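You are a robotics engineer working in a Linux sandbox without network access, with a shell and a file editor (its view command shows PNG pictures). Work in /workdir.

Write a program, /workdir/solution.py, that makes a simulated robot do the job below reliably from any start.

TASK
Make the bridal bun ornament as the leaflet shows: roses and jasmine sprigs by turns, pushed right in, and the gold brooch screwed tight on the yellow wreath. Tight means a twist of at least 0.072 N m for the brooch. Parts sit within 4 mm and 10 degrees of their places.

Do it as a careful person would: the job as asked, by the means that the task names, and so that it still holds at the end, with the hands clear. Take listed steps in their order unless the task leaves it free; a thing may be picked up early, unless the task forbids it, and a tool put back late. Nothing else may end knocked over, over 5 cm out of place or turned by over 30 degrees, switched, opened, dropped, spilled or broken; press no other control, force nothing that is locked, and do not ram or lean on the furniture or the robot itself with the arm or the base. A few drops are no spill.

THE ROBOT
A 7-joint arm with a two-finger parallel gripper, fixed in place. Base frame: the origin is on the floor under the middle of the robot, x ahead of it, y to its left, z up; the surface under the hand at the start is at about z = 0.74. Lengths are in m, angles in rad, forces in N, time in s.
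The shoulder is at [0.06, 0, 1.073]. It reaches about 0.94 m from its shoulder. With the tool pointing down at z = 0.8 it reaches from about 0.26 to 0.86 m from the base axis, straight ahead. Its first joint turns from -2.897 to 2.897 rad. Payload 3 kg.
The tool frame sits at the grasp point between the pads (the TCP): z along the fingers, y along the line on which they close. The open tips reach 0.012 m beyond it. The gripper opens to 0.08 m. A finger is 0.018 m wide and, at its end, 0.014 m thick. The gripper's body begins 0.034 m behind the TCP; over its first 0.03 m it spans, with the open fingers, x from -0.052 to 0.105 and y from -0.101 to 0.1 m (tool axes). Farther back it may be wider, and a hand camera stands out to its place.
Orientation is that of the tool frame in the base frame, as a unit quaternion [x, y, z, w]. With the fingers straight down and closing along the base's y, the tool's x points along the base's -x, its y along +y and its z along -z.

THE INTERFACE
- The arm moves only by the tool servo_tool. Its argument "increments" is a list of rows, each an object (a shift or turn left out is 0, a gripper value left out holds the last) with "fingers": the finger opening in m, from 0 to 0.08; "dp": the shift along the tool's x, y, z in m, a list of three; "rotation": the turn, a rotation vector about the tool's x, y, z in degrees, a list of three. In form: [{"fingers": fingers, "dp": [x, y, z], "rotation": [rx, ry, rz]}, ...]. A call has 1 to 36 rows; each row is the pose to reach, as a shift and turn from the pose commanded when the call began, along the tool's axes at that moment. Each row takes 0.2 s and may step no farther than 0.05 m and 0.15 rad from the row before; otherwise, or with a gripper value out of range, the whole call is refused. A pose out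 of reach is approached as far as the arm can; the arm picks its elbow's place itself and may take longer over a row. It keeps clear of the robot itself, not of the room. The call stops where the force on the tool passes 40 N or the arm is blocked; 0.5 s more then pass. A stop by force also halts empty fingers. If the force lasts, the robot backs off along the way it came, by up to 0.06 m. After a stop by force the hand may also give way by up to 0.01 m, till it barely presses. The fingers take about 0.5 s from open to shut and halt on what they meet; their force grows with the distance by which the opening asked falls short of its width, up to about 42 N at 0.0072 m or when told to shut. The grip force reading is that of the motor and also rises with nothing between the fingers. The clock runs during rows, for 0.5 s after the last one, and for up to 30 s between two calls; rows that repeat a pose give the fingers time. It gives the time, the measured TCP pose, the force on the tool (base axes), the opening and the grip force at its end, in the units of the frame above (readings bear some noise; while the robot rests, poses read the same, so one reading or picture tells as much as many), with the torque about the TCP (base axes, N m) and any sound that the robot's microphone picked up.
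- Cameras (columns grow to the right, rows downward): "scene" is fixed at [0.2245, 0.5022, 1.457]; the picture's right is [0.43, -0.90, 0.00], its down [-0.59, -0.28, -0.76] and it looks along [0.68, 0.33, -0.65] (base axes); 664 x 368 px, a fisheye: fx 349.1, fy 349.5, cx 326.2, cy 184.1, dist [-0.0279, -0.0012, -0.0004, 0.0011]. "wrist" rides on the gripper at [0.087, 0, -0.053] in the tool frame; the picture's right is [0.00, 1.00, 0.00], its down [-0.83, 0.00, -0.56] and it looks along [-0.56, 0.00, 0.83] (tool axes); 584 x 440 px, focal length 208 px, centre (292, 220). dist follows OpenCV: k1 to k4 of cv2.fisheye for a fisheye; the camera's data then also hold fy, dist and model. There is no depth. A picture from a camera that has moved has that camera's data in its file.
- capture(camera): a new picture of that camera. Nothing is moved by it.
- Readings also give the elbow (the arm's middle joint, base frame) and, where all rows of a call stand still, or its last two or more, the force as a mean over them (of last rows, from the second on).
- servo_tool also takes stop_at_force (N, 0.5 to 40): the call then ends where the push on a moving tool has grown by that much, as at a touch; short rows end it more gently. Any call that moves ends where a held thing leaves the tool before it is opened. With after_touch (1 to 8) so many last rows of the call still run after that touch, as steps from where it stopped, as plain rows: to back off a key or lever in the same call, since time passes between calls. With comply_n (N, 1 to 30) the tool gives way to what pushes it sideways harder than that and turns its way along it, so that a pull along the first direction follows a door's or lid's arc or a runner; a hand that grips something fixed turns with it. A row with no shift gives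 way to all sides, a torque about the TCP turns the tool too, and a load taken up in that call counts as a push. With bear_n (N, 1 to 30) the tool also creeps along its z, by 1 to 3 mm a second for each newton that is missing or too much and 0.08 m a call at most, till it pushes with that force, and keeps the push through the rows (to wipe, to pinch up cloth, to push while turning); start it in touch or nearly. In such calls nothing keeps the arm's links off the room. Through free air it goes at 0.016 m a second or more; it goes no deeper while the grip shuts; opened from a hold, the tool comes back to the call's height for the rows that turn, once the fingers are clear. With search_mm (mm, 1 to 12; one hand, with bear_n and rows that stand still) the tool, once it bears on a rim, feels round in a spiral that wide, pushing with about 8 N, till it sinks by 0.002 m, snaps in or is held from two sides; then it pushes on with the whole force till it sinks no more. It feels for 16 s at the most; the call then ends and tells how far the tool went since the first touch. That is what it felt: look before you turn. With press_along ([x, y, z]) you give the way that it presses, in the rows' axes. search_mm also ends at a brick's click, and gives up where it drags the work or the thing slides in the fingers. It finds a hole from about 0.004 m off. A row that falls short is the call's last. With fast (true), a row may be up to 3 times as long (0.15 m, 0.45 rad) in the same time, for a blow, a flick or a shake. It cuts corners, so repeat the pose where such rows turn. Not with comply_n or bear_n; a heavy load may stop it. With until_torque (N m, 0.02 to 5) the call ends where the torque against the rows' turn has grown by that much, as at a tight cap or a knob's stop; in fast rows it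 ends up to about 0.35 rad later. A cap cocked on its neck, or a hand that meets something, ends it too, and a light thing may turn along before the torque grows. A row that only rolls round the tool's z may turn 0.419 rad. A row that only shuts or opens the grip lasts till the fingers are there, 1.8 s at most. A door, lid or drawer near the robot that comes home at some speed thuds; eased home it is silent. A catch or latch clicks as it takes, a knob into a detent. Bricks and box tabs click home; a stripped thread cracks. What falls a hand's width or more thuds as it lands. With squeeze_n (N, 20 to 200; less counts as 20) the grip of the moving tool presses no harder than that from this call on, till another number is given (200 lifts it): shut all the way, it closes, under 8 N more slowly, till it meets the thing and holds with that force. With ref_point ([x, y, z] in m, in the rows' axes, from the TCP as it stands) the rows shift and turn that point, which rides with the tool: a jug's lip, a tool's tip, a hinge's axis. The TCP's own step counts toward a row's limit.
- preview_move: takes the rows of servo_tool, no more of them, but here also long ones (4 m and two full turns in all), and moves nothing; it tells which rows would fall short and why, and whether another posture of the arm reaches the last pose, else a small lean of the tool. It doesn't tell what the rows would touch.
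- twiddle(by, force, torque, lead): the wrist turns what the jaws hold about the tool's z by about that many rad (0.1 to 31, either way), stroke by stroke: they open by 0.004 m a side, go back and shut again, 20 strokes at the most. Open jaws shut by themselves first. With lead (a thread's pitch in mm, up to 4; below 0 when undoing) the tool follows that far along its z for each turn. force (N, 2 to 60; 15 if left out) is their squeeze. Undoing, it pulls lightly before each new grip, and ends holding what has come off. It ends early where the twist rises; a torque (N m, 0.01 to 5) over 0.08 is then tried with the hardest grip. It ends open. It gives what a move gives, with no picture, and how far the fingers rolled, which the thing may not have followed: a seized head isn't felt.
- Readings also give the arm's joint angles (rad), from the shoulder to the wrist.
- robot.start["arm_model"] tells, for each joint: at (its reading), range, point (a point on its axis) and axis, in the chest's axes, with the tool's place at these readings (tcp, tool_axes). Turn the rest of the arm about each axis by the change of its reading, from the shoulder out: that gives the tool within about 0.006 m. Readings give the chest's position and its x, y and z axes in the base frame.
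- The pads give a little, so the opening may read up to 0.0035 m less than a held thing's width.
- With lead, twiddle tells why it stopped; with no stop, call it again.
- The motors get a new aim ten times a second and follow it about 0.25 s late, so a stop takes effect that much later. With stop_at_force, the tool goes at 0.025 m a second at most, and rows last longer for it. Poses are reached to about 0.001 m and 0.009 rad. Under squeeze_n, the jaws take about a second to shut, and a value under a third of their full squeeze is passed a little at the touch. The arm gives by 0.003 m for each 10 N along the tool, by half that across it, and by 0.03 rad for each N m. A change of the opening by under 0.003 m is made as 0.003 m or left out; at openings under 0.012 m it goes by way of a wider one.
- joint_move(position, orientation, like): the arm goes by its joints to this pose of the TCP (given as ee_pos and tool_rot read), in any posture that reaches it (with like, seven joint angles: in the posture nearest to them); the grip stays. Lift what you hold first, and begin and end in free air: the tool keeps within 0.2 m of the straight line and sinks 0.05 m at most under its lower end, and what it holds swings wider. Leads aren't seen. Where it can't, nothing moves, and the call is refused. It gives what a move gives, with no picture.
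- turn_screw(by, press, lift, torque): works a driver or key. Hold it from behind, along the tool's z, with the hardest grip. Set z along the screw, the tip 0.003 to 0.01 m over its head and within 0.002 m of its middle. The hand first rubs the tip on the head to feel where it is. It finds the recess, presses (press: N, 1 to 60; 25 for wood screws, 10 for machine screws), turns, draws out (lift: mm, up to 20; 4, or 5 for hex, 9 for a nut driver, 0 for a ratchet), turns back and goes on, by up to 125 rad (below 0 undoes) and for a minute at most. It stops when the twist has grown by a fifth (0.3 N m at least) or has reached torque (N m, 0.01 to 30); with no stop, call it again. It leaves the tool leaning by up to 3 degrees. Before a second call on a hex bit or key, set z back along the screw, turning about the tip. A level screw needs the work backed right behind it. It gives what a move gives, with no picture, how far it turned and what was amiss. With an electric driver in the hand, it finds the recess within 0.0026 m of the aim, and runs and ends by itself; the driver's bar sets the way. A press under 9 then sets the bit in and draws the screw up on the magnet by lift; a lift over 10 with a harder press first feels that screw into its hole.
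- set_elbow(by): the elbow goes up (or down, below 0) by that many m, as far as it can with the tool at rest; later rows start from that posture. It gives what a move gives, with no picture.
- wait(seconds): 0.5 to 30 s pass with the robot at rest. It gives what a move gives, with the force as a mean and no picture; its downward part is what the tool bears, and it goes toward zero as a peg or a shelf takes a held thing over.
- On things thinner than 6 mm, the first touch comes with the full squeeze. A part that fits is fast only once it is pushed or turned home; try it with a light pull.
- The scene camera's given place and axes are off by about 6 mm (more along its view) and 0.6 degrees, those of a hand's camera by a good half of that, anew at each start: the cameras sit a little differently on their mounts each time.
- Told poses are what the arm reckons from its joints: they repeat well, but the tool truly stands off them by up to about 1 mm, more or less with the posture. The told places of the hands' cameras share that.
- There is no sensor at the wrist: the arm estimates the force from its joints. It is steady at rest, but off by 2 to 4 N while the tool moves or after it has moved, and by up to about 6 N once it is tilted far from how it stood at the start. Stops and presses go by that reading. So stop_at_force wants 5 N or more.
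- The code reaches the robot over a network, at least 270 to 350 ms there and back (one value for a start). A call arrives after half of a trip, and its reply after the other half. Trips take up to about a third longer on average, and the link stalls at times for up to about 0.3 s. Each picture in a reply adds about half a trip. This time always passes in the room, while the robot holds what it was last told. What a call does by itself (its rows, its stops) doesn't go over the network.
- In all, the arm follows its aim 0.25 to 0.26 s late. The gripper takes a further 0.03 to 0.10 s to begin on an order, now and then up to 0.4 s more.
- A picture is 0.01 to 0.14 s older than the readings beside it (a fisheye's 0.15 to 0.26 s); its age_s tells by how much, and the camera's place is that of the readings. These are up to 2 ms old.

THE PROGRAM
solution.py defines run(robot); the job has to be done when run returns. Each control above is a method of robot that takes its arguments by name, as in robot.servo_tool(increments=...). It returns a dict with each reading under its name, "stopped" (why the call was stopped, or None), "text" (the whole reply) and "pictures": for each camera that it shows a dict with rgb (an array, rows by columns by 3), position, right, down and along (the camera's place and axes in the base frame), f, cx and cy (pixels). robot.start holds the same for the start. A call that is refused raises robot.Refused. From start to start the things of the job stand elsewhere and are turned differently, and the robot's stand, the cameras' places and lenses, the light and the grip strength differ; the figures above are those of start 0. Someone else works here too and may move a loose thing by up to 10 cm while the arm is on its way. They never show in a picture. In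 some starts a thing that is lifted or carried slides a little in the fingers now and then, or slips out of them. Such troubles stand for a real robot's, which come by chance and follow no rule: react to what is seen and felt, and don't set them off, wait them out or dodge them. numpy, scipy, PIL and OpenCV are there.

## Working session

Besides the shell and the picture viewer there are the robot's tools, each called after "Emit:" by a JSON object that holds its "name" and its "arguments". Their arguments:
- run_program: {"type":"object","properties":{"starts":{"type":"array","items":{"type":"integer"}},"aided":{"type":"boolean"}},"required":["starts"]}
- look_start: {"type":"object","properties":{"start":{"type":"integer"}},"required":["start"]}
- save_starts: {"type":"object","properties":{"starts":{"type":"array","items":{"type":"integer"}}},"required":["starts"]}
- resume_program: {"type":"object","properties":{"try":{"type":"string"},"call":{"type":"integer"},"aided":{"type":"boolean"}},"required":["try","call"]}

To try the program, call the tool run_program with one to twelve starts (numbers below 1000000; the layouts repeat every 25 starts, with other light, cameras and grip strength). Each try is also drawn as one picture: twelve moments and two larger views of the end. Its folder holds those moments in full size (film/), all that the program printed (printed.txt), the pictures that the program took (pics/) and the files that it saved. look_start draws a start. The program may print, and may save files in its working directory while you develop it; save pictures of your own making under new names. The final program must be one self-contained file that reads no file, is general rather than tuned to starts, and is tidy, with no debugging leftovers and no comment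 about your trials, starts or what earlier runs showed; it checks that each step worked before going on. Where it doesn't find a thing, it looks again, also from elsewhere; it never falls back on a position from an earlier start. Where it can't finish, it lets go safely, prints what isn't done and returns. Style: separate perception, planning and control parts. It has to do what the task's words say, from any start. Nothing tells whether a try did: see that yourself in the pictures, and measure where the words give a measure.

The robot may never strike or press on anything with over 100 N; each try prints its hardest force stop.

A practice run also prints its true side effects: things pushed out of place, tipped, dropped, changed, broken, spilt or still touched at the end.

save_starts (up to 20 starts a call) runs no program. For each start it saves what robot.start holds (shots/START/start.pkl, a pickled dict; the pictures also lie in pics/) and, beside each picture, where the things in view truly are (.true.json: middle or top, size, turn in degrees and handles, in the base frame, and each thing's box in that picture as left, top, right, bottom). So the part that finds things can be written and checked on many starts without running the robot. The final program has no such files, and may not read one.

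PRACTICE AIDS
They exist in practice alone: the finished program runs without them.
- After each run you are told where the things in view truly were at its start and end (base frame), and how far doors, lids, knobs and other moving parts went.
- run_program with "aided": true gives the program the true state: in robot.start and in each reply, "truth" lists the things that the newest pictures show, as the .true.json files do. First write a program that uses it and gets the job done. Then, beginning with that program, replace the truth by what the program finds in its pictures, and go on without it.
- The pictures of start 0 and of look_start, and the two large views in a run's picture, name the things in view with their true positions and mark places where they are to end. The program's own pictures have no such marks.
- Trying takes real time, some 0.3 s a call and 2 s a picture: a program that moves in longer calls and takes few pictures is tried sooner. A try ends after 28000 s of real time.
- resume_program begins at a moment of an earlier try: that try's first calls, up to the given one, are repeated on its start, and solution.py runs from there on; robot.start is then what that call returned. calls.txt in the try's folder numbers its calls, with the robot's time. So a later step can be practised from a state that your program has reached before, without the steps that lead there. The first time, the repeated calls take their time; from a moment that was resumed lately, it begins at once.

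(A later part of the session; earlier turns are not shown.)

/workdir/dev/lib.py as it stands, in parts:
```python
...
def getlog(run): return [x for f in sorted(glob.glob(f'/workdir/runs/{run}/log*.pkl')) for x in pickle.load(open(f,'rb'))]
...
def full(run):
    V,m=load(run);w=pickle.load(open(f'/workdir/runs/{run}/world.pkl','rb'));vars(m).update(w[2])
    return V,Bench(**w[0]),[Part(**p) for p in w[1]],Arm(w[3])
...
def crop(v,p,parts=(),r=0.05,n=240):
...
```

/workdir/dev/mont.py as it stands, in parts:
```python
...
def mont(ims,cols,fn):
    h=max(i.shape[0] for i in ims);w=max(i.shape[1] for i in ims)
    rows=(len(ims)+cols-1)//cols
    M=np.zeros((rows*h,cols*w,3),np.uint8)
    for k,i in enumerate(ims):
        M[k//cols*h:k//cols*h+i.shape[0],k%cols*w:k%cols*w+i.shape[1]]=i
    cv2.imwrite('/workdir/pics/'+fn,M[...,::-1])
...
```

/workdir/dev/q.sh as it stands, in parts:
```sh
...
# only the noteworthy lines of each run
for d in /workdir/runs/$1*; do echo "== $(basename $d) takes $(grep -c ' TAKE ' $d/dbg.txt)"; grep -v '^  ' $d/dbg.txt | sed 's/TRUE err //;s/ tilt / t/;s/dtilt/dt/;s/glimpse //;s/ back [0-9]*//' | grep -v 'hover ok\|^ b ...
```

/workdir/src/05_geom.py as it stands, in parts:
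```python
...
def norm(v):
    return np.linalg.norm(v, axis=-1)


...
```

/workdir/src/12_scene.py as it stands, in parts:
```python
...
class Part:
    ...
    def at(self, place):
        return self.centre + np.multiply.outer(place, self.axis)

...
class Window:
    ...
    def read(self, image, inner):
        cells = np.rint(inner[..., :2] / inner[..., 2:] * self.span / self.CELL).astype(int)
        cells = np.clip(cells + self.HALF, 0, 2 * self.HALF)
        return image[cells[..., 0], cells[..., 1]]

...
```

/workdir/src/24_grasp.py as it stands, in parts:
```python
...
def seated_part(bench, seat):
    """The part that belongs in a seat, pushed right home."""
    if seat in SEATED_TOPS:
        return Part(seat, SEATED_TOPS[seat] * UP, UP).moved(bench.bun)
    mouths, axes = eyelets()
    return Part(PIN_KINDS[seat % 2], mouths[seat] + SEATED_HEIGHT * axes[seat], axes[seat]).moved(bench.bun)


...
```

View /workdir/runs/046_start25/film.png

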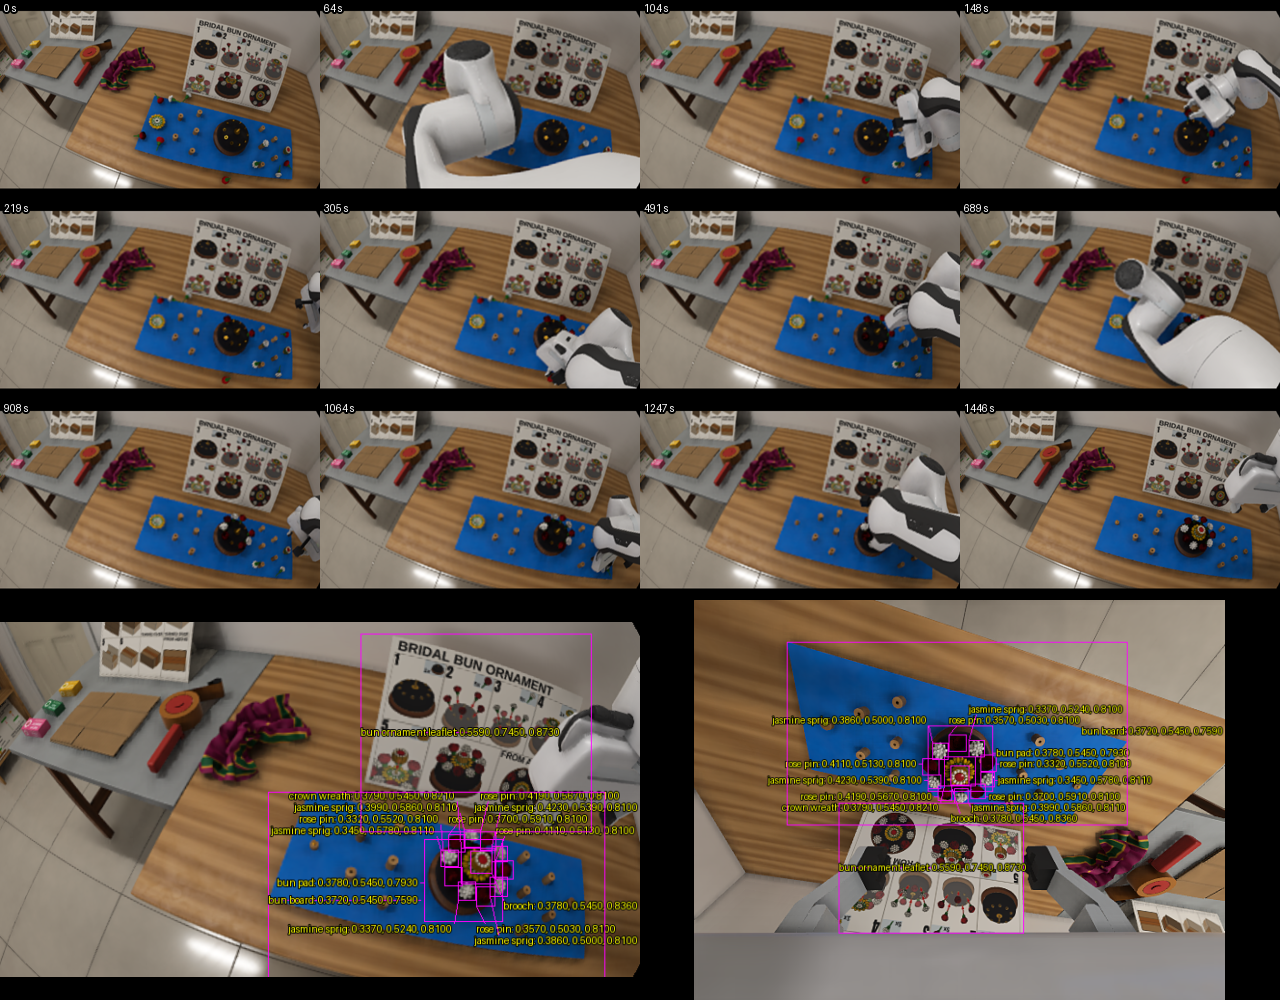

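```bash
cd /workdir && cp solution.py sol_v1.py && echo "exec(open('/workdir/dev/rt.py').read())" > solution.py && ls runs/046_start25 && tail -12 runs/046_start25/calls.txt | cut -c1-200
```

```text
calls.txt
film
film.png
pics
printed.txt
solution.py
578 1428.1 s servo_tool
579 1430.1 s servo_tool
580 1432.1 s servo_tool
581 1434.0 s servo_tool
582 1435.4 s servo_tool
583 1437.2 s servo_tool
584 1439.1 s servo_tool
585 1439.4 s capture
586 1441.5 s servo_tool
587 1441.9 s capture
588 1445.3 s servo_tool
589 1445.7 s capture
```

Emit:
{"name": "run_program", "arguments": {"starts": [51,54,55,56,58,59,60,62,63,64,65,66], "aided": true}}

```text
start 51: the program ran to its end; ended at 1470 s after 592 calls; force stops 0; side effects: none; picture: runs/047_start51/film.png
truly, at the start (base frame, m): rose pin middle [0.725, 0.285, 0.753], turned 166.0 degrees; jasmine sprig middle [0.475, 0.407, 0.765], turned 52.0 degrees; rose pin middle [0.327, 0.72, 0.778], turned -44.0 degrees; jasmine sprig middle [0.511, 0.662, 0.766], turned 54.0 degrees; rose pin middle [0.275, 0.433, 0.766], turned 154.0 degrees; jasmine sprig middle [0.297, 0.725, 0.765], turned -54.0 degrees; rose pin middle [0.416, 0.322, 0.756], turned -95.0 degrees; jasmine sprig middle [0.355, 0.344, 0.749], turned -171.0 degrees; rose pin middle [0.342, 0.39, 0.749], turned 79.0 degrees; jasmine sprig middle [0.507, 0.306, 0.765], turned -161.0 degrees; crown wreath middle [0.213, 0.704, 0.768], turned -45.0 degrees; brooch middle [0.598, 0.318, 0.771], turned 135.0 degrees
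truly, at the end (base frame, m): rose pin middle [0.373, 0.529, 0.81], turned -9.0 degrees; jasmine sprig middle [0.446, 0.544, 0.81], turned 34.0 degrees; rose pin middle [0.42, 0.556, 0.81], turned -45.0 degrees; jasmine sprig middle [0.457, 0.491, 0.81], turned -9.0 degrees; rose pin middle [0.438, 0.47, 0.81], turned 35.0 degrees; jasmine sprig middle [0.41, 0.464, 0.81], turned -78.0 degrees; rose pin middle [0.46, 0.52, 0.81], turned -144.0 degrees; jasmine sprig middle [0.393, 0.55, 0.81], turned 137.0 degrees; rose pin middle [0.384, 0.476, 0.81], turned -42.0 degrees; jasmine sprig middle [0.37, 0.501, 0.811], turned 18.0 degrees; crown wreath middle [0.415, 0.51, 0.821], turned -111.0 degrees; brooch middle [0.415, 0.51, 0.836], turned -163.0 degrees; bun pad middle [0.415, 0.51, 0.793], turned -60.0 degrees; bun board middle [0.407, 0.509, 0.759], turned -45.0 degrees; bun ornament leaflet middle [0.603, 0.736, 0.873], turned -55.0 degrees
The ornament is finished.

start 54: the program ran to its end; ended at 1353 s after 551 calls; force stops 0; side effects: none; picture: runs/047_start54/film.png
truly, at the start (base frame, m): rose pin middle [0.579, 0.29, 0.765], turned -174.0 degrees; jasmine sprig middle [0.523, 0.411, 0.765], turned 149.0 degrees; rose pin middle [0.359, 0.483, 0.765], turned -105.0 degrees; jasmine sprig middle [0.425, 0.694, 0.765], turned 156.0 degrees; rose pin middle [0.155, 0.803, 0.764], turned 176.0 degrees; jasmine sprig middle [0.364, 0.782, 0.757], turned 154.0 degrees; rose pin middle [0.688, 0.386, 0.765], turned -138.0 degrees; jasmine sprig middle [0.544, 0.366, 0.765], turned -118.0 degrees; rose pin middle [0.419, 0.347, 0.749], turned 2.0 degrees; jasmine sprig middle [0.441, 0.311, 0.766], turned 112.0 degrees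; crown wreath middle [0.248, 0.739, 0.768], turned -45.0 degrees; brooch middle [0.634, 0.354, 0.771], turned 135.0 degrees; bun pad middle [0.45, 0.552, 0.793], turned -45.0 degrees; bun board middle [0.443, 0.544, 0.759], turned -45.0 degrees
truly, at the end (base frame, m): rose pin middle [0.404, 0.559, 0.81], turned -77.0 degrees; jasmine sprig middle [0.42, 0.584, 0.811], turned 136.0 degrees; rose pin middle [0.446, 0.594, 0.81], turned 179.0 degrees; jasmine sprig middle [0.493, 0.536, 0.811], turned -177.0 degrees; rose pin middle [0.478, 0.512, 0.81], turned 157.0 degrees; jasmine sprig middle [0.452, 0.502, 0.811], turned 112.0 degrees; rose pin middle [0.424, 0.509, 0.81], turned -64.0 degrees; jasmine sprig middle [0.474, 0.587, 0.81], turned 84.0 degrees; rose pin middle [0.492, 0.565, 0.81], turned 118.0 degrees; jasmine sprig middle [0.406, 0.531, 0.81], turned -5.0 degrees; crown wreath middle [0.448, 0.547, 0.821], turned 154.0 degrees; brooch middle [0.449, 0.548, 0.836], turned -177.0 degrees; bun pad middle [0.449, 0.548, 0.793], turned -50.0 degrees; bun board middle [0.443, 0.545, 0.759], turned -45.0 degrees; bun ornament leaflet middle [0.651, 0.717, 0.873], turned -47.0 degrees
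Trying again: the brooch has moved.
Trying again: the brooch has slid in the fingers.
The ornament is finished.

start 55: the program ran to its end; ended at 1500 s after 682 calls; force stops 0; side effects: none; picture: runs/047_start55/film.png
truly, at the start (base frame, m): rose pin middle [0.405, 0.742, 0.749], turned 67.0 degrees; jasmine sprig middle [0.518, 0.404, 0.765], turned 167.0 degrees; rose pin middle [0.01, 0.742, 0.764], turned 158.0 degrees; jasmine sprig middle [0.439, 0.669, 0.749], turned -47.0 degrees; rose pin middle [0.15, 0.491, 0.764], turned 16.0 degrees; jasmine sprig middle [0.309, 0.846, 0.749], turned 171.0 degrees; rose pin middle [0.505, 0.277, 0.765], turned -15.0 degrees; jasmine sprig middle [0.429, 0.277, 0.766], turned -80.0 degrees; rose pin middle [0.095, 0.643, 0.764], turned 132.0 degrees; jasmine sprig middle [0.454, 0.315, 0.765], turned 142.0 degrees; crown wreath middle [0.177, 0.739, 0.768], turned -45.0 degrees; brooch middle [0.563, 0.354, 0.771], turned 135.0 degrees
truly, at the end (base frame, m): rose pin middle [0.41, 0.514, 0.81], turned -20.0 degrees; jasmine sprig middle [0.347, 0.582, 0.81], turned 150.0 degrees; rose pin middle [0.42, 0.568, 0.81], turned 11.0 degrees; jasmine sprig middle [0.401, 0.589, 0.81], turned -25.0 degrees; rose pin middle [0.373, 0.594, 0.81], turned -19.0 degrees; jasmine sprig middle [0.384, 0.502, 0.81], turned 137.0 degrees; rose pin middle [0.356, 0.508, 0.81], turned -99.0 degrees; jasmine sprig middle [0.423, 0.539, 0.81], turned 5.0 degrees; rose pin middle [0.333, 0.557, 0.81], turned 111.0 degrees; jasmine sprig middle [0.337, 0.529, 0.81], turned 19.0 degrees; crown wreath middle [0.379, 0.549, 0.821], turned -46.0 degrees; brooch middle [0.378, 0.548, 0.836],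 turned 78.0 degrees; bun pad middle [0.378, 0.548, 0.793], turned -47.0 degrees; bun board middle [0.372, 0.545, 0.759], turned -45.0 degrees; bun ornament leaflet middle [0.569, 0.766, 0.873], turned -40.0 degrees
Trying again: the brooch has slid in the fingers.
Trying again: the brooch has slid in the fingers.
Trying again: the brooch has slid in the fingers.
Trying again: the brooch has slid in the fingers.
Trying again: the brooch has slid in the fingers.
Trying again: the brooch has slid in the fingers.
Trying again: the brooch has slid in the fingers.
Trying again: the brooch has slid in the fingers.
The ornament is finished.

start 56: the program ran to its end; ended at 1304 s after 542 calls; force stops 0; side effects: none; picture: runs/047_start56/film.png
truly, at the start (base frame, m): rose pin middle [0.712, 0.378, 0.765], turned -141.0 degrees; jasmine sprig middle [0.503, 0.457, 0.765], turned -94.0 degrees; rose pin middle [0.304, 0.477, 0.764], turned -75.0 degrees; jasmine sprig middle [0.392, 0.731, 0.765], turned -120.0 degrees; rose pin middle [0.223, 0.661, 0.765], turned -48.0 degrees; jasmine sprig middle [0.318, 0.725, 0.765], turned -36.0 degrees; rose pin middle [0.302, 0.612, 0.765], turned 91.0 degrees; jasmine sprig middle [0.437, 0.327, 0.766], turned -55.0 degrees; rose pin middle [0.369, 0.449, 0.756], turned -131.0 degrees; jasmine sprig middle [0.556, 0.298, 0.765], turned -144.0 degrees; crown wreath middle [0.248, 0.739, 0.768], turned -45.0 degrees; brooch middle [0.634, 0.354, 0.771], turned 135.0 degrees; bun pad middle [0.45, 0.552, 0.793], turned -45.0 degrees; bun board middle [0.443, 0.544, 0.759], turned -45.0 degrees
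truly, at the end (base frame, m): rose pin middle [0.403, 0.556, 0.81], turned -67.0 degrees; jasmine sprig middle [0.417, 0.582, 0.81], turned 118.0 degrees; rose pin middle [0.482, 0.515, 0.81], turned 146.0 degrees; jasmine sprig middle [0.494, 0.541, 0.811], turned -173.0 degrees; rose pin middle [0.443, 0.594, 0.81], turned -136.0 degrees; jasmine sprig middle [0.408, 0.528, 0.811], turned 1.0 degrees; rose pin middle [0.491, 0.569, 0.81], turned 47.0 degrees; jasmine sprig middle [0.471, 0.589, 0.812], turned -122.0 degrees; rose pin middle [0.427, 0.507, 0.81], turned 82.0 degrees; jasmine sprig middle [0.455, 0.502, 0.81], turned -54.0 degrees; crown wreath middle [0.449, 0.548, 0.821], turned -36.0 degrees; brooch middle [0.449, 0.548, 0.836], turned -92.0 degrees; bun pad middle [0.449, 0.548, 0.793], turned -46.0 degrees; bun board middle [0.443, 0.544, 0.759], turned -45.0 degrees; bun ornament leaflet middle [0.653, 0.73, 0.873], turned -37.0 degrees
Trying again: the jasmine is not where it was.
Trying again: the brooch has slid in the fingers.
The ornament is finished.

start 58: the program ran to its end; ended at 1442 s after 664 calls; force stops 0; side effects: none; picture: runs/047_start58/film.png
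truly, at the start (base frame, m): rose pin middle [0.551, 0.302, 0.765], turned 70.0 degrees; jasmine sprig middle [0.487, 0.443, 0.765], turned 21.0 degrees; rose pin middle [0.476, 0.737, 0.753], turned 172.0 degrees; jasmine sprig middle [0.411, 0.814, 0.749], turned 111.0 degrees; rose pin middle [0.167, 0.573, 0.764], turned 112.0 degrees; jasmine sprig middle [0.285, 0.793, 0.765], turned -12.0 degrees; rose pin middle [0.279, 0.684, 0.765], turned -156.0 degrees; jasmine sprig middle [0.448, 0.345, 0.764], turned -57.0 degrees; rose pin middle [0.343, 0.674, 0.765], turned -170.0 degrees; jasmine sprig middle [0.496, 0.349, 0.761], turned -97.0 degrees; crown wreath middle [0.213, 0.774, 0.768], turned -45.0 degrees; brooch middle [0.598, 0.389, 0.771], turned 135.0 degrees
truly, at the end (base frame, m): rose pin middle [0.456, 0.608, 0.81], turned 123.0 degrees; jasmine sprig middle [0.383, 0.619, 0.811], turned 119.0 degrees; rose pin middle [0.394, 0.545, 0.81], turned 115.0 degrees; jasmine sprig middle [0.374, 0.566, 0.811], turned 112.0 degrees; rose pin middle [0.369, 0.594, 0.81], turned -111.0 degrees; jasmine sprig middle [0.436, 0.628, 0.811], turned 5.0 degrees; rose pin middle [0.447, 0.554, 0.81], turned 84.0 degrees; jasmine sprig middle [0.46, 0.58, 0.81], turned 59.0 degrees; rose pin middle [0.407, 0.633, 0.81], turned -175.0 degrees; jasmine sprig middle [0.421, 0.542, 0.81], turned -63.0 degrees; crown wreath middle [0.415, 0.587, 0.821], turned -134.0 degrees; brooch middle [0.162, 0.723, 0.761], turned 170.0 degrees; bun pad middle [0.414, 0.587, 0.793], turned -45.0 degrees; bun board middle [0.407, 0.58, 0.759], turned -45.0 degrees; bun ornament leaflet middle [0.595, 0.785, 0.873], turned -51.0 degrees
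Trying again: the hand met something on its way down.
Trying again: the jasmine is not where it was.
Trying again: the jasmine has slid in the fingers.
Trying again: the brooch has slid in the fingers.
Trying again: the brooch has slid in the fingers.
Trying again: the brooch has slid in the fingers.
Trying again: the brooch has slid in the fingers.
Trying again: the brooch has slid in the fingers.
Trying again: the brooch has slid in the fingers.
Trying again: the brooch has slid in the fingers.
Not done: 1 x brooch not fitted.

start 59: the program ran to its end; ended at 1323 s after 545 calls; force stops 1, the hardest at 43 N; side effects: juda jasmine4 broken; picture: runs/047_start59/film.png
truly, at the start (base frame, m): rose pin middle [0.553, 0.16, 0.765], turned -123.0 degrees; jasmine sprig middle [0.495, 0.386, 0.765], turned -138.0 degrees; rose pin middle [0.161, 0.692, 0.764], turned -11.0 degrees; jasmine sprig middle [0.411, 0.679, 0.749], turned -97.0 degrees; rose pin middle [0.17, 0.469, 0.766], turned -129.0 degrees; jasmine sprig middle [0.294, 0.608, 0.78], turned 155.0 degrees; rose pin middle [0.449, 0.301, 0.78], turned -158.0 degrees; jasmine sprig middle [0.376, 0.265, 0.749], turned -149.0 degrees; rose pin middle [0.374, 0.621, 0.765], turned 161.0 degrees; jasmine sprig middle [0.521, 0.228, 0.765], turned 164.0 degrees; crown wreath middle [0.213, 0.633, 0.768], turned -45.0 degrees; brooch middle [0.598, 0.247, 0.771], turned 135.0 degrees
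truly, at the end (base frame, m): rose pin middle [0.392, 0.411, 0.81], turned -37.0 degrees; jasmine sprig middle [0.42, 0.402, 0.81], turned -71.0 degrees; rose pin middle [0.464, 0.463, 0.81], turned -78.0 degrees; jasmine sprig middle [0.463, 0.434, 0.81], turned -140.0 degrees; rose pin middle [0.447, 0.411, 0.81], turned -27.0 degrees; jasmine sprig middle [0.447, 0.486, 0.81], turned -144.0 degrees; rose pin middle [0.375, 0.463, 0.81], turned 176.0 degrees; jasmine sprig middle [0.375, 0.434, 0.817], turned 76.0 degrees; rose pin middle [0.419, 0.495, 0.81], turned -32.0 degrees; jasmine sprig middle [0.393, 0.486, 0.81], turned -35.0 degrees; crown wreath middle [0.419, 0.448, 0.821], turned -70.0 degrees; brooch middle [0.419, 0.449, 0.836], turned 159.0 degrees; bun pad middle [0.419, 0.449, 0.793], turned -54.0 degrees; bun board middle [0.407, 0.439, 0.759], turned -45.0 degrees; bun ornament leaflet middle [0.588, 0.66, 0.873], turned -48.0 degrees
Not done: a jasmine not right home.

start 60: the program ran to its end; ended at 1453 s after 574 calls; force stops 0; side effects: none; picture: runs/047_start60/film.png
truly, at the start (base frame, m): rose pin middle [0.389, 0.378, 0.765], turned -154.0 degrees; jasmine sprig middle [0.435, 0.441, 0.765], turned 156.0 degrees; rose pin middle [0.194, 0.554, 0.765], turned -176.0 degrees; jasmine sprig middle [0.288, 0.688, 0.765], turned 178.0 degrees; rose pin middle [0.316, 0.417, 0.766], turned -48.0 degrees; jasmine sprig middle [0.275, 0.781, 0.765], turned -41.0 degrees; rose pin middle [0.385, 0.68, 0.765], turned 152.0 degrees; jasmine sprig middle [0.435, 0.344, 0.765], turned 80.0 degrees; rose pin middle [0.119, 0.811, 0.753], turned 93.0 degrees; jasmine sprig middle [0.5, 0.345, 0.765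], turned 46.0 degrees; crown wreath middle [0.177, 0.739, 0.768], turned -45.0 degrees; brooch middle [0.563, 0.354, 0.771], turned 135.0 degrees; bun pad middle [0.379, 0.552, 0.793], turned -45.0 degrees; bun board middle [0.372, 0.544, 0.759], turned -45.0 degrees
truly, at the end (base frame, m): rose pin middle [0.349, 0.512, 0.81], turned -37.0 degrees; jasmine sprig middle [0.404, 0.586, 0.81], turned -120.0 degrees; rose pin middle [0.376, 0.595, 0.81], turned -180.0 degrees; jasmine sprig middle [0.333, 0.535, 0.81], turned 26.0 degrees; rose pin middle [0.403, 0.511, 0.81], turned 140.0 degrees; jasmine sprig middle [0.376, 0.503, 0.811], turned -53.0 degrees; rose pin middle [0.421, 0.563, 0.81], turned -139.0 degrees; jasmine sprig middle [0.42, 0.535, 0.81], turned 148.0 degrees; rose pin middle [0.332, 0.563, 0.81], turned -112.0 degrees; jasmine sprig middle [0.35, 0.587, 0.81], turned 111.0 degrees; crown wreath middle [0.376, 0.549, 0.821], turned -54.0 degrees; brooch middle [0.376, 0.549, 0.836], turned -144.0 degrees; bun pad middle [0.376, 0.549, 0.793], turned -54.0 degrees; bun board middle [0.372, 0.545, 0.759], turned -45.0 degrees; bun ornament leaflet middle [0.575, 0.739, 0.873], turned -38.0 degrees
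Trying again: the rose is not where it was.
The ornament is finished.

start 62: the program ran to its end; ended at 1369 s after 557 calls; force stops 0; side effects: none; picture: runs/047_start62/film.png
truly, at the start (base frame, m): rose pin middle [0.316, 0.387, 0.749], turned -87.0 degrees; jasmine sprig middle [0.465, 0.311, 0.765], turned -67.0 degrees; rose pin middle [0.218, 0.768, 0.757], turned -176.0 degrees; jasmine sprig middle [0.366, 0.623, 0.765], turned -139.0 degrees; rose pin middle [0.311, 0.658, 0.765], turned 95.0 degrees; jasmine sprig middle [0.292, 0.744, 0.778], turned 163.0 degrees; rose pin middle [0.418, 0.356, 0.776], turned -44.0 degrees; jasmine sprig middle [0.354, 0.316, 0.766], turned 138.0 degrees; rose pin middle [0.2, 0.557, 0.765], turned -147.0 degrees; jasmine sprig middle [0.575, 0.38, 0.765], turned -97.0 degrees; crown wreath middle [0.213, 0.704, 0.768], turned -45.0 degrees; brooch middle [0.598, 0.318, 0.771], turned 135.0 degrees; bun pad middle [0.414, 0.516, 0.793], turned -45.0 degrees; bun board middle [0.407, 0.509, 0.759], turned -45.0 degrees
truly, at the end (base frame, m): rose pin middle [0.371, 0.524, 0.81], turned 147.0 degrees; jasmine sprig middle [0.421, 0.468, 0.81], turned -69.0 degrees; rose pin middle [0.447, 0.479, 0.81], turned -156.0 degrees; jasmine sprig middle [0.441, 0.553, 0.81], turned -112.0 degrees; rose pin middle [0.412, 0.56, 0.81], turned -139.0 degrees; jasmine sprig middle [0.386, 0.549, 0.81], turned -163.0 degrees; rose pin middle [0.459, 0.532, 0.81], turned -129.0 degrees; jasmine sprig middle [0.462, 0.504, 0.81], turned 89.0 degrees; rose pin middle [0.393, 0.474, 0.81], turned -31.0 degrees; jasmine sprig middle [0.374, 0.496, 0.811], turned 28.0 degrees; crown wreath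 middle [0.416, 0.514, 0.821], turned -96.0 degrees; brooch middle [0.417, 0.514, 0.836], turned -141.0 degrees; bun pad middle [0.417, 0.514, 0.793], turned -49.0 degrees; bun board middle [0.407, 0.509, 0.759], turned -45.0 degrees; bun ornament leaflet middle [0.624, 0.709, 0.873], turned -42.0 degrees
The ornament is finished.

start 63: the program ran to its end; ended at 1291 s after 533 calls; force stops 0; side effects: none; picture: runs/047_start63/film.png
truly, at the start (base frame, m): rose pin middle [0.694, 0.274, 0.765], turned -175.0 degrees; jasmine sprig middle [0.535, 0.306, 0.765], turned -162.0 degrees; rose pin middle [0.385, 0.66, 0.765], turned -29.0 degrees; jasmine sprig middle [0.405, 0.609, 0.765], turned -54.0 degrees; rose pin middle [0.577, 0.496, 0.757], turned 95.0 degrees; jasmine sprig middle [0.348, 0.7, 0.765], turned 62.0 degrees; rose pin middle [0.395, 0.387, 0.765], turned -174.0 degrees; jasmine sprig middle [0.416, 0.296, 0.766], turned 73.0 degrees; rose pin middle [0.336, 0.344, 0.749], turned 103.0 degrees; jasmine sprig middle [0.468, 0.208, 0.749], turned 124.0 degrees; crown wreath middle [0.248, 0.668, 0.768], turned -45.0 degrees; brooch middle [0.634, 0.283, 0.771], turned 135.0 degrees
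truly, at the end (base frame, m): rose pin middle [0.403, 0.49, 0.81], turned -64.0 degrees; jasmine sprig middle [0.493, 0.471, 0.811], turned -173.0 degrees; rose pin middle [0.479, 0.446, 0.81], turned 45.0 degrees; jasmine sprig middle [0.418, 0.515, 0.811], turned -95.0 degrees; rose pin middle [0.425, 0.44, 0.81], turned 80.0 degrees; jasmine sprig middle [0.453, 0.435, 0.81], turned -99.0 degrees; rose pin middle [0.491, 0.5, 0.81], turned -176.0 degrees; jasmine sprig middle [0.406, 0.462, 0.81], turned 51.0 degrees; rose pin middle [0.443, 0.527, 0.81], turned 114.0 degrees; jasmine sprig middle [0.471, 0.52, 0.811], turned 126.0 degrees; crown wreath middle [0.448, 0.481, 0.821], turned -77.0 degrees; brooch middle [0.448, 0.481, 0.836], turned -141.0 degrees; bun pad middle [0.448, 0.481, 0.793], turned -48.0 degrees; bun board middle [0.443, 0.474, 0.759], turned -45.0 degrees; bun ornament leaflet middle [0.653, 0.683, 0.873], turned -39.0 degrees
The ornament is finished.

start 64: the program ran to its end; ended at 1780 s after 706 calls; force stops 0; side effects: none; picture: runs/047_start64/film.png
truly, at the start (base frame, m): rose pin middle [0.293, 0.403, 0.764], turned -122.0 degrees; jasmine sprig middle [0.409, 0.497, 0.765], turned -40.0 degrees; rose pin middle [0.333, 0.447, 0.765], turned 147.0 degrees; jasmine sprig middle [0.298, 0.696, 0.765], turned -90.0 degrees; rose pin middle [0.273, 0.851, 0.766], turned 124.0 degrees; jasmine sprig middle [0.227, 0.792, 0.765], turned 139.0 degrees; rose pin middle [0.351, 0.675, 0.778], turned -162.0 degrees; jasmine sprig middle [0.382, 0.332, 0.766], turned -25.0 degrees; rose pin middle [0.146, 0.664, 0.765], turned 132.0 degrees; jasmine sprig middle [0.492, 0.437, 0.765], turned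 -152.0 degrees; crown wreath middle [0.142, 0.774, 0.768], turned -45.0 degrees; brooch middle [0.528, 0.389, 0.771], turned 135.0 degrees; bun pad middle [0.344, 0.587, 0.793], turned -45.0 degrees; bun board middle [0.337, 0.58, 0.759], turned -45.0 degrees
truly, at the end (base frame, m): rose pin middle [0.341, 0.634, 0.81], turned -51.0 degrees; jasmine sprig middle [0.346, 0.542, 0.81], turned -89.0 degrees; rose pin middle [0.319, 0.549, 0.81], turned -65.0 degrees; jasmine sprig middle [0.301, 0.572, 0.811], turned 31.0 degrees; rose pin middle [0.373, 0.552, 0.81], turned -68.0 degrees; jasmine sprig middle [0.369, 0.626, 0.81], turned -118.0 degrees; rose pin middle [0.299, 0.599, 0.81], turned -41.0 degrees; jasmine sprig middle [0.315, 0.624, 0.811], turned -69.0 degrees; rose pin middle [0.387, 0.605, 0.81], turned 106.0 degrees; jasmine sprig middle [0.388, 0.575, 0.81], turned -165.0 degrees; crown wreath middle [0.343, 0.588, 0.821], turned -142.0 degrees; brooch middle [0.344, 0.588, 0.836], turned -94.0 degrees; bun pad middle [0.344, 0.588, 0.793], turned -51.0 degrees; bun board middle [0.337, 0.58, 0.759], turned -45.0 degrees; bun ornament leaflet middle [0.515, 0.789, 0.873], turned -49.0 degrees
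Trying again: the jasmine is not in the fingers.
Trying again: the brooch has moved.
The ornament is finished.

start 65: the program ran to its end; ended at 1395 s after 559 calls; force stops 0; side effects: none; picture: runs/047_start65/film.png
truly, at the start (base frame, m): rose pin middle [0.453, 0.336, 0.766], turned 121.0 degrees; jasmine sprig middle [0.528, 0.563, 0.765], turned 112.0 degrees; rose pin middle [0.136, 0.755, 0.765], turned 55.0 degrees; jasmine sprig middle [0.377, 0.771, 0.765], turned -110.0 degrees; rose pin middle [0.284, 0.466, 0.753], turned -142.0 degrees; jasmine sprig middle [0.326, 0.834, 0.756], turned 68.0 degrees; rose pin middle [0.405, 0.459, 0.765], turned -103.0 degrees; jasmine sprig middle [0.45, 0.431, 0.78], turned -125.0 degrees; rose pin middle [0.28, 0.443, 0.764], turned -124.0 degrees; jasmine sprig middle [0.491, 0.37, 0.765], turned 127.0 degrees; crown wreath middle [0.213, 0.774, 0.768], turned -45.0 degrees; brooch middle [0.598, 0.389, 0.771], turned 135.0 degrees
truly, at the end (base frame, m): rose pin middle [0.393, 0.544, 0.81], turned 4.0 degrees; jasmine sprig middle [0.459, 0.577, 0.811], turned 153.0 degrees; rose pin middle [0.457, 0.605, 0.81], turned 117.0 degrees; jasmine sprig middle [0.373, 0.566, 0.811], turned 64.0 degrees; rose pin middle [0.369, 0.594, 0.81], turned -160.0 degrees; jasmine sprig middle [0.437, 0.626, 0.812], turned -121.0 degrees; rose pin middle [0.408, 0.631, 0.81], turned 2.0 degrees; jasmine sprig middle [0.383, 0.618, 0.811], turned -124.0 degrees; rose pin middle [0.446, 0.551, 0.81], turned 55.0 degrees; jasmine sprig middle [0.42, 0.54, 0.81], turned 76.0 degrees; crown wreath middle [0.415, 0.586, 0.821], turned 151.0 degrees; brooch middle [0.415, 0.585, 0.836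], turned -129.0 degrees; bun pad middle [0.415, 0.585, 0.793], turned -46.0 degrees; bun board middle [0.407, 0.58, 0.759], turned -45.0 degrees; bun ornament leaflet middle [0.595, 0.781, 0.873], turned -48.0 degrees
Trying again: the fingers miss the rose.
Trying again: the rose is not where it was.
The ornament is finished.

start 66: the program ran to its end; ended at 1310 s after 540 calls; force stops 0; side effects: none; picture: runs/047_start66/film.png
truly, at the start (base frame, m): rose pin middle [0.653, 0.412, 0.765], turned -53.0 degrees; jasmine sprig middle [0.539, 0.408, 0.765], turned 47.0 degrees; rose pin middle [0.55, 0.557, 0.749], turned -36.0 degrees; jasmine sprig middle [0.426, 0.649, 0.757], turned 50.0 degrees; rose pin middle [0.624, 0.52, 0.753], turned 27.0 degrees; jasmine sprig middle [0.419, 0.738, 0.756], turned 169.0 degrees; rose pin middle [0.247, 0.535, 0.765], turned -21.0 degrees; jasmine sprig middle [0.491, 0.267, 0.757], turned -130.0 degrees; rose pin middle [0.234, 0.574, 0.765], turned 136.0 degrees; jasmine sprig middle [0.547, 0.256, 0.765], turned -66.0 degrees; crown wreath middle [0.248, 0.668, 0.768], turned -45.0 degrees; brooch middle [0.634, 0.283, 0.771], turned 135.0 degrees; bun pad middle [0.45, 0.481, 0.793], turned -45.0 degrees; bun board middle [0.443, 0.474, 0.759], turned -45.0 degrees; bun ornament leaflet middle [0.624, 0.677, 0.873], turned -47.0 degrees
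truly, at the end (base frame, m): rose pin middle [0.451, 0.526, 0.81], turned -142.0 degrees; jasmine sprig middle [0.478, 0.517, 0.81], turned 104.0 degrees; rose pin middle [0.423, 0.442, 0.81], turned -147.0 degrees; jasmine sprig middle [0.45, 0.434, 0.811], turned 22.0 degrees; rose pin middle [0.478, 0.442, 0.81], turned -40.0 degrees; jasmine sprig middle [0.494, 0.465, 0.81], turned -35.0 degrees; rose pin middle [0.406, 0.494, 0.81], turned 142.0 degrees; jasmine sprig middle [0.424, 0.517, 0.811], turned 30.0 degrees; rose pin middle [0.494, 0.494, 0.81], turned 135.0 degrees; jasmine sprig middle [0.406, 0.466, 0.811], turned -22.0 degrees; crown wreath middle [0.45, 0.48, 0.821], turned -84.0 degrees; brooch middle [0.45, 0.48, 0.836], turned 128.0 degrees; bun pad middle [0.45, 0.48, 0.793], turned -54.0 degrees; bun board middle [0.443, 0.474, 0.759], turned -45.0 degrees; bun ornament leaflet middle [0.624, 0.677, 0.873], turned -47.0 degrees
Trying again: the brooch has slid in the fingers.
Trying again: the brooch has slid in the fingers.
Trying again: the brooch has moved.
The ornament is finished.
```

```bash
cd /workdir && for s in 55 58; do grep -v '^  [0-9]' runs/047_start$s/dbg.txt | sed -n '/TAKE brooch/,$p' | sed 's/TRUE err //;s/dtilt/dt/' | grep -v "view .*\(inspect\|sight_bun\)" | head -24 | cut -c1-140; echo; done
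```

```text
932s v131 TAKE brooch [270,0,26] tilt 0 a-0d2 c0.2 lean 0 [0.1,-0.3,-0.2] dt 0 (0)
  view 131 take
 glimpse 131 hover ok  d[-0.2,-0.0,0.0] a0d47>a0d47 [0.3,0.0,0.2] dt 0 (0)
 bun 2 ('[0.3,0.2,0.0]', 0.1) E[0.9,-0.5]-0.1 blooms E[0.9,0.3]-0.1
948s v134 FIT brooch tilt 0 c0.2 lean 0 back 31
  view 134 sight_held
 glimpse 134 held NONE  [0.5,0.1,0.4] dt 0 (0)
948s v135 SETBACK the brooch has slid in the fingers
952s v135 LAY_DOWN [275,75,21] tilt 0 c0.0 lean 0 back 45
970s v137 TAKE brooch [276,75,16] tilt 0 a-0d2 c0.2 lean 0 [0.2,-0.2,-0.5] dt 0 (0)
  view 137 take
 glimpse 137 hover ok  d[-0.8,0.2,0.0] a0d47>a0d47 [0.1,-0.2,0.5] dt 0 (0)
 bun 2 ('[-0.5,-0.0,0.0]', -0.1) E[0.5,-0.1]-0.2 blooms E[-0.0,-0.3]-0.2
985s v140 FIT brooch tilt 0 c0.2 lean 0 back 31
  view 140 sight_held
 glimpse 140 held NONE  [-0.3,-0.1,0.8] dt 0 (0)
985s v141 SETBACK the brooch has slid in the fingers
988s v141 LAY_DOWN [275,75,21] tilt 0 c0.0 lean 0 back 45
1005s v143 TAKE brooch [272,73,16] tilt 0 a-0d2 c0.2 lean 0 [0.6,0.7,-0.5] dt 0 (0)
  view 143 take
 glimpse 143 hover ok  d[-0.2,0.0,-0.0] a-0d47>a-0d47 [-0.9,0.2,0.5] dt 0 (0)
 bun 2 ('[-0.1,1.0,0.0]', -0.0) E[1.1,0.7]-0.2 blooms E[1.2,-0.8]-0.2
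1020s v146 FIT brooch tilt 0 c0.2 lean 0 back 31
  view 146 sight_held

1154s v149 TAKE brooch [270,0,26] tilt 0 a-0d2 c0.2 lean 0 [0.3,0.2,-0.7] dt 0 (0)
  view 149 take
 glimpse 149 hover ok  d[-0.3,-0.4,-0.0] a-0d47>a-0d47 [0.0,0.4,0.7] dt 0 (0)
 bun 2 ('[0.9,-0.6,0.0]', -0.4) E[1.2,-0.9]-0.1 blooms E[0.1,0.3]-0.1
1171s v152 FIT brooch tilt 0 c0.2 lean 0 back 31
  view 152 sight_held
 glimpse 152 held NONE  [-0.0,0.0,0.7] dt 0 (0)
1171s v153 SETBACK the brooch has slid in the fingers
1175s v153 LAY_DOWN [275,75,21] tilt 0 c0.0 lean 0 back 45
1201s v155 TAKE brooch [273,78,16] tilt 0 a-0d2 c0.1 lean 0 [-0.3,0.4,-0.5] dt 0 (0)
  view 155 take
 glimpse 155 hover ok  d[-0.1,-0.0,-0.0] a-0d47>a-0d47 [-0.2,0.4,0.5] dt 0 (0)
 bun 2 ('[-0.9,0.3,0.0]', 0.6) E[0.8,-0.1]0.5 blooms E[0.6,-0.4]0.5
1218s v158 FIT brooch tilt 0 c0.1 lean 0 back 31
  view 158 sight_held
 glimpse 158 held NONE  [-0.7,0.3,0.5] dt 0 (0)
1218s v159 SETBACK the brooch has slid in the fingers
1222s v159 LAY_DOWN [275,75,21] tilt 0 c0.0 lean 0 back 45
1242s v161 TAKE brooch [280,78,16] tilt 0 a-0d2 c0.2 lean 0 [-0.2,0.7,-1.0] dt 0 (0)
  view 161 take
 glimpse 161 hover ok  d[-0.7,-0.2,0.0] a0d47>a0d47 [-0.7,-0.2,1.0] dt 0 (0)
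 bun 2 ('[-0.3,-0.2,0.0]', -0.4) E[0.4,-0.1]0.1 blooms E[0.4,-0.1]0.1
1258s v164 FIT brooch tilt 0 c0.2 lean 0 back 31
  view 164 sight_held
```

```bash
cd /workdir && grep -n 'SEATS\|FINISH\|FIT\|TAKE' runs/047_start59/dbg.txt | tail -42 | cut -c1-130
```

```text
183:323s v45 TAKE rose [-271,-71,13] tilt 73 a35d6 c1.1 lean 38 TRUE err [-0.2,-0.1,-0.9] dtilt 1 (72)
196:345s v48 FIT 2 tilt 25 c0.1 lean 11 back 42
208:360s v50 FINISH [16,60,73] tilt 25 c0.1 lean 25 back 30
217:371s v52 SEATS 6:0.1 8:-0.1 4:-0.6 2:0.1 
224:388s v54 TAKE rose [-190,-146,-2] tilt 180 a140d9 c7.0 lean 40 TRUE err [-0.3,-0.0,-0.4] dtilt -0 (180)
242:421s v57 TAKE rose [285,76,13] tilt 73 a30d6 c1.0 lean 43 TRUE err [0.5,0.1,-0.6] dtilt 2 (71)
256:445s v60 FIT 0 tilt 25 c0.1 lean 7 back 42
268:460s v62 FINISH [53,10,73] tilt 25 c0.3 lean 25 back 31
276:470s v64 SEATS 6:-0.2 8:-0.3 4:-0.3 2:-0.5 0:-0.2 
283:489s v66 TAKE jasmine [-200,40,44] tilt 0 a-0d4 c0.1 lean 0 TRUE err [0.3,-0.4,0.1] dtilt 0 (0)
296:509s v69 FIT 3 tilt 25 c0.1 lean 25 back 42
307:520s v71 FINISH [-16,60,73] tilt 25 c0.0 lean 25 back 35
316:532s v73 SEATS 6:-0.3 8:-0.4 4:-0.3 2:-0.1 0:-0.3 3:0.4 
323:544s v75 TAKE jasmine [221,-54,13] tilt 90 a90d4 c3.6 lean 0 TRUE err [-0.2,0.2,0.0] dtilt 0 (90)
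341:579s v78 TAKE jasmine [251,-74,13] tilt 90 a40d6 c1.9 lean 50 TRUE err [-0.1,-0.3,-0.2] dtilt 0 (90)
354:604s v81 FIT 5 tilt 25 c0.7 lean 46 back 42
365:617s v83 FINISH [-53,10,73] tilt 25 c0.3 lean 25 back 36
374:629s v85 SEATS 6:-0.4 8:-0.5 4:0.1 2:-0.6 0:-0.2 3:0.6 5:-0.1 
382:649s v87 TAKE jasmine [83,26,13] tilt 89 a-110d6 c4.3 lean 21 TRUE err [0.3,0.1,-0.5] dtilt -1 (90)
400:687s v90 TAKE jasmine [279,74,14] tilt 72 a35d6 c1.3 lean 37 TRUE err [-0.2,-0.4,-0.2] dtilt 0 (72)
413:708s v93 FIT 9 tilt 25 c0.6 lean 42 back 42
424:721s v95 FINISH [43,-21,73] tilt 25 c0.8 lean 25 back 35
433:733s v97 SEATS 6:-0.2 8:-0.7 4:-0.1 2:-0.1 0:0.0 3:0.4 5:0.4 9:0.2 
440:749s v99 TAKE jasmine [94,-131,2] tilt 71 a44k-9d6 c4.1 lean 27 TRUE err [0.2,-0.1,-0.2] dtilt -1 (72)
453:773s v102 FIT 7 tilt 25 c1.7 lean 46 back 42
464:789s v104 FINISH [-16,-40,73] tilt 25 c2.1 lean 20 back 35
472:799s v106 SEATS 6:-0.4 8:0.1 4:-0.1 2:0.2 0:-0.6 3:0.4 5:0.4 9:0.5 7:10.5 
475:807s v106 FINISH [-16,-40,73] tilt 25 c1.9 lean 22 back 24
483:817s v108 SEATS 6:-0.4 8:-0.3 4:-0.2 2:0.2 0:-0.1 3:0.6 5:0.4 9:0.5 7:9.7 
486:822s v108 FINISH [-16,-40,73] tilt 25 c2.0 lean 25 back 24
495:833s v110 SEATS 6:-0.7 8:-0.2 4:-0.5 2:-0.2 0:-0.4 3:0.2 5:0.0 9:0.2 7:5.9 
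502:850s v112 TAKE jasmine [-181,167,2] tilt 71 a-53k-53d6 c7.1 lean 10 TRUE err [-0.4,-0.6,-0.1] dtilt -1 (72)
520:882s v115 TAKE jasmine [-248,74,14] tilt 72 a20d6 c1.5 lean 52 TRUE err [0.4,0.0,0.1] dtilt -0 (72)
533:904s v118 FIT 1 tilt 25 c0.6 lean 34 back 42
547:923s v120 FINISH [43,45,73] tilt 25 c0.2 lean 25 back 37
556:936s v122 SEATS 6:-0.5 8:-0.2 4:-0.2 2:-0.6 0:0.0 3:0.3 5:0.2 9:0.8 7:5.7 1:0.3 
563:946s v124 TAKE wreath [-275,0,21] tilt 0 a-30d4 c0.6 lean 30 TRUE err [-0.2,-0.1,-1.0] dtilt 0 (0)
575:963s v127 FIT wreath tilt 0 c0.8 lean 30 back 36
589:977s v131 SEATS 6:0.1 8:-0.6 4:-0.2 2:-0.4 0:-0.3 3:0.3 5:0.4 9:0.3 7:5.4 1:-0.1 wreath:-0.9 
596:989s v133 TAKE brooch [270,0,26] tilt 0 a-0d2 c0.2 lean 0 TRUE err [0.6,-0.5,-0.7] dtilt 0 (0)
608:1005s v136 FIT brooch tilt 0 c0.1 lean 0 back 31
675:1318s v140 SEATS 6:-0.1 8:0.1 4:-0.7 2:-0.4 0:-0.3 3:0.2 5:0.0 9:0.7 7:4.5 1:0.0 wreath:0.0 brooch:-1.3 
```

```bash
cd /workdir && sed -n 453,495p runs/047_start59/dbg.txt | cut -c1-170; cat dev/v1.py; sed -n 20,60p dev/lib.py; cat dev/mont.py
```

```text
773s v102 FIT 7 tilt 25 c1.7 lean 46 back 42
  view 102 sight_held
 glimpse 102 held ok 0.00 0.99 d[-0.6,0.4,-0.0] a44k-9d5>a43k-9d5 TRUE err [-0.3,-0.0,0.2] dtilt -1 (26)
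  775.2 bring_home w23.1/1.3 F[0,0,1] err [-0.2,0.5,-0.1] 0.3    
  777.8 bring_home w22.8/1.0 F[-1,1,0] err [0.1,0.3,0.8] 0.2    
  view 103 bring_home
 slide 103 4.2 TRUE err [2.4,-0.1,2.7] dtilt -0 (25)
  779.9 let_go w32.0/0.0 F[0,1,0]     
  781.5 let_go w32.0/0.0 F[-1,0,1] err [-0.0,-0.5,0.1] 0.0    
  783.0 finish w0.0/34.5 F[-1,0,1]     
  788.9 finish w0.0/35.1 F[0,0,0] err [-0.0,0.0,0.2] 0.2    
789s v104 FINISH [-16,-40,73] tilt 25 c2.1 lean 20 back 35
  793.1 push_to w0.0/35.3 F[-2,0,2] err [1.5,-0.1,12.1] 0.3 stopped in row 17: the force on the tool changed by as much as was asked; the commanded po   
  794.7 let_go w0.0/34.7 F[0,-1,-2] err [0.8,0.0,-0.8] 0.2    
  797.0 sight_bun w79.9/0.1 F[-1,0,1] err [-0.1,0.1,0.7] 0.5    
  view 104 sight_bun
  799.4 sight_bun w79.9/0.1 F[-2,1,-1] err [-0.0,0.0,0.1] 0.1    
  view 105 sight_bun
 bun 2 ('[-0.1,0.2,0.0]', 0.0) E[0.4,0.5]0.1 blooms E[0.5,0.8]0.2
799s v106 SEATS 6:-0.4 8:0.1 4:-0.1 2:0.2 0:-0.6 3:0.4 5:0.4 9:0.5 7:10.5 
  802.2 finish w0.0/34.1 F[-2,1,-1]     
  807.4 finish w0.0/34.5 F[-2,1,0] err [0.3,0.0,-0.0] 0.6    
807s v106 FINISH [-16,-40,73] tilt 25 c1.9 lean 22 back 24
  810.8 push_to w0.0/34.6 F[-1,0,2] err [1.7,1.2,12.4] 0.2 stopped in row 13: the force on the tool changed by as much as was asked; the commanded po   
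  812.0 let_go w0.0/34.2 F[0,0,0] err [0.4,-0.8,0.2] 0.1    
  814.3 sight_bun w79.9/0.0 F[2,0,0] err [-0.4,-0.2,-0.3] 0.1    
  view 106 sight_bun
  816.7 sight_bun w79.9/0.0 F[-1,-1,0] err [0.7,0.3,-0.0] 0.2    
  view 107 sight_bun
 bun 2 ('[0.1,0.1,0.0]', -0.0) E[-0.5,-0.6]0.1 blooms E[0.1,-0.5]1.0
817s v108 SEATS 6:-0.4 8:-0.3 4:-0.2 2:0.2 0:-0.1 3:0.6 5:0.4 9:0.5 7:9.7 
  819.4 finish w0.0/34.2 F[-1,-1,0]     
  821.8 finish w0.0/35.2 F[-1,0,-2] err [-0.3,-0.2,-0.1] 0.2    
822s v108 FINISH [-16,-40,73] tilt 25 c2.0 lean 25 back 24
  825.4 push_to w0.0/35.1 F[-11,-8,20] err [1.9,1.3,9.5] 0.3    
  827.2 push_to w0.0/0.0 F[0,-1,0] err [1.0,1.8,7.2] 0.7 stopped in row 5: the force on the tool passed its limit at 43 N (the readings are from af   
  828.6 let_go w0.0/0.2 F[0,-1,-1] err [0.1,-0.3,-0.8] 0.0    
  830.9 sight_bun w79.5/0.1 F[-2,0,1] err [0.3,-0.5,0.8] 0.3    
  view 108 sight_bun
  833.3 sight_bun w79.5/0.0 F[1,0,0] err [-0.1,0.2,-1.1] 0.3    
  view 109 sight_bun
 bun 2 ('[0.4,4.6,-0.0]', -0.6) E[0.1,0.5]0.5 blooms E[0.4,1.0]0.4
833s v110 SEATS 6:-0.7 8:-0.2 4:-0.5 2:-0.2 0:-0.4 3:0.2 5:0.0 9:0.2 7:5.9 
exec(open('/workdir/dev/lib.py').read())
run=sys.argv[1];V,B,P,arm=full(run);L=getlog(run)
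ims=[]
for k in map(int,sys.argv[2:]):
    v=V[k];h=L[k][1]['held']
    if h: p=Part(*h).moved(v.tool);ims.append(crop(v,p.at(-.015),[],r=0.05,n=360))
    else: ims.append(cv2.resize(np.uint8(v.rgb),(478,360)))
mont(ims,3,'m1.png')
    return V,Bench(**w[0]),[Part(**p) for p in w[1]],Arm(w[3])
OFF={'rose':-0.016,'jasmine':-0.016,'wreath':-0.0057,'brooch':-0.008}
def match(p,truth):
    c=p.at(OFF[p.kind]);t=min([t for t in truth if p.kind in t['name']],key=lambda t:norm(c-t['centre']))
    return (c-t['centre'])*1000,np.degrees(angle_between(p.axis,UP))-t['tilt'],t['tilt']
def crop(v,p,parts=(),r=0.05,n=240):
    u=v.project(p);h=r*v.focal/max(local(v.pose,p)[2],0.03);s=n/2/h
    g=np.stack(np.meshgrid((np.arange(n)-n/2)/s,(np.arange(n)-n/2)/s),-1)+u
    im=np.uint8(v.at_pixels(g)).copy()
    for q in parts:
        if q.kind in OUTLINES:
            for t,pts,_ in outline_of(v,q):
                for w in (v.project(pts)-u)*s+n/2: cv2.circle(im,(int(round(w[0])),int(round(w[1]))),0,(255,255,0),-1)
        else: cv2.drawMarker(im,tuple(int(round(x)) for x in (v.project(q.centre)-u)*s+n/2),(0,255,0),0,8)
    return im
import cv2,numpy as np
def mont(ims,cols,fn):
    h=max(i.shape[0] for i in ims);w=max(i.shape[1] for i in ims)
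    rows=(len(ims)+cols-1)//cols
    M=np.zeros((rows*h,cols*w,3),np.uint8)
    for k,i in enumerate(ims):
        M[k//cols*h:k//cols*h+i.shape[0],k%cols*w:k%cols*w+i.shape[1]]=i
    cv2.imwrite('/workdir/pics/'+fn,M[...,::-1])
def up(i,s): return cv2.resize(i,None,fx=s,fy=s,interpolation=cv2.INTER_CUBIC)
```

```bash
cd /workdir && cat > dev/t1.py <<'E'
exec(open('/workdir/dev/lib.py').read())
run='047_start59';V,B,P,arm=full(run);L=getlog(run)
ims=[]
for k in (102,103,104,105,106,107,108,109):
    v=V[k];b=replace(B,bun=L[k][1]['bun']);p=seated_part(b,7)
    ims.append(crop(v,p.at(-.0),[],r=0.05,n=300))
    t=min([t for t in v.truth if 'jasm' in t['name']],key=lambda t:norm(p.centre-t['centre']))
    d=np.array(t['centre'])-p.at(-0.016);print(k,round(d@p.axis*1000,1),(d-(d@p.axis)*p.axis)*1000,t['tilt'],[ (x['centre'],x['yaw'],x['tilt']) for x in v.truth if 'pad' in x['name']])
mont(ims,4,'m1.png')
E
python dev/t1.py; grep -h -A1 'FINISH \[' runs/04[027]*/dbg.txt | grep push_to | grep -c stopped;  grep -h 'FINISH \[' runs/04[027]*/dbg.txt | wc -l; grep  'push_to.*stopped' runs/04[027]*/dbg.txt | cut -c6-110
```

```text
102 44.6 [0.1315 0.0354 0.0621] 26 [([0.414, 0.445, 0.793], -45.0, 0)]
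103 20.7 [-0.8671  0.4375 -0.2672] 25 [([0.414, 0.445, 0.793], -45.0, 0)]
104 11.1 [2.5369 1.6    1.3929] 14 [([0.414, 0.445, 0.793], -45.0, 0)]
105 11.1 [2.5369 1.6    1.3929] 14 [([0.414, 0.445, 0.793], -45.0, 0)]
106 11.2 [2.4454 1.4332 1.3196] 14 [([0.415, 0.446, 0.793], -45.0, 0)]
107 11.2 [2.4454 1.4332 1.3196] 14 [([0.415, 0.446, 0.793], -45.0, 0)]
108 4.6 [3.8268 3.2036 2.2688] 18 [([0.418, 0.448, 0.793], -46.0, 0)]
109 4.6 [3.8268 3.2036 2.2688] 18 [([0.418, 0.448, 0.793], -46.0, 0)]
3
184
042_start45/dbg.txt:  696.1 push_to w0.0/20.0 F[-1,0,1] err [-0.3,-0.9,0.9] 0.6 stopped in row 1: the for
047_start59/dbg.txt:  793.1 push_to w0.0/35.3 F[-2,0,2] err [1.5,-0.1,12.1] 0.3 stopped in row 17: the fo
047_start59/dbg.txt:  810.8 push_to w0.0/34.6 F[-1,0,2] err [1.7,1.2,12.4] 0.2 stopped in row 13: the for
047_start59/dbg.txt:  827.2 push_to w0.0/0.0 F[0,-1,0] err [1.0,1.8,7.2] 0.7 stopped in row 5: the force 
047_start62/dbg.txt:  991.4 push_to w0.0/30.7 F[0,0,2] err [-0.4,-0.2,1.2] 0.3 stopped in row 19: the for
047_start64/dbg.txt:  930.8 push_to w0.0/27.6 F[0,0,0] err [0.1,-0.1,0.4] 0.3 stopped in row 1: the force
```

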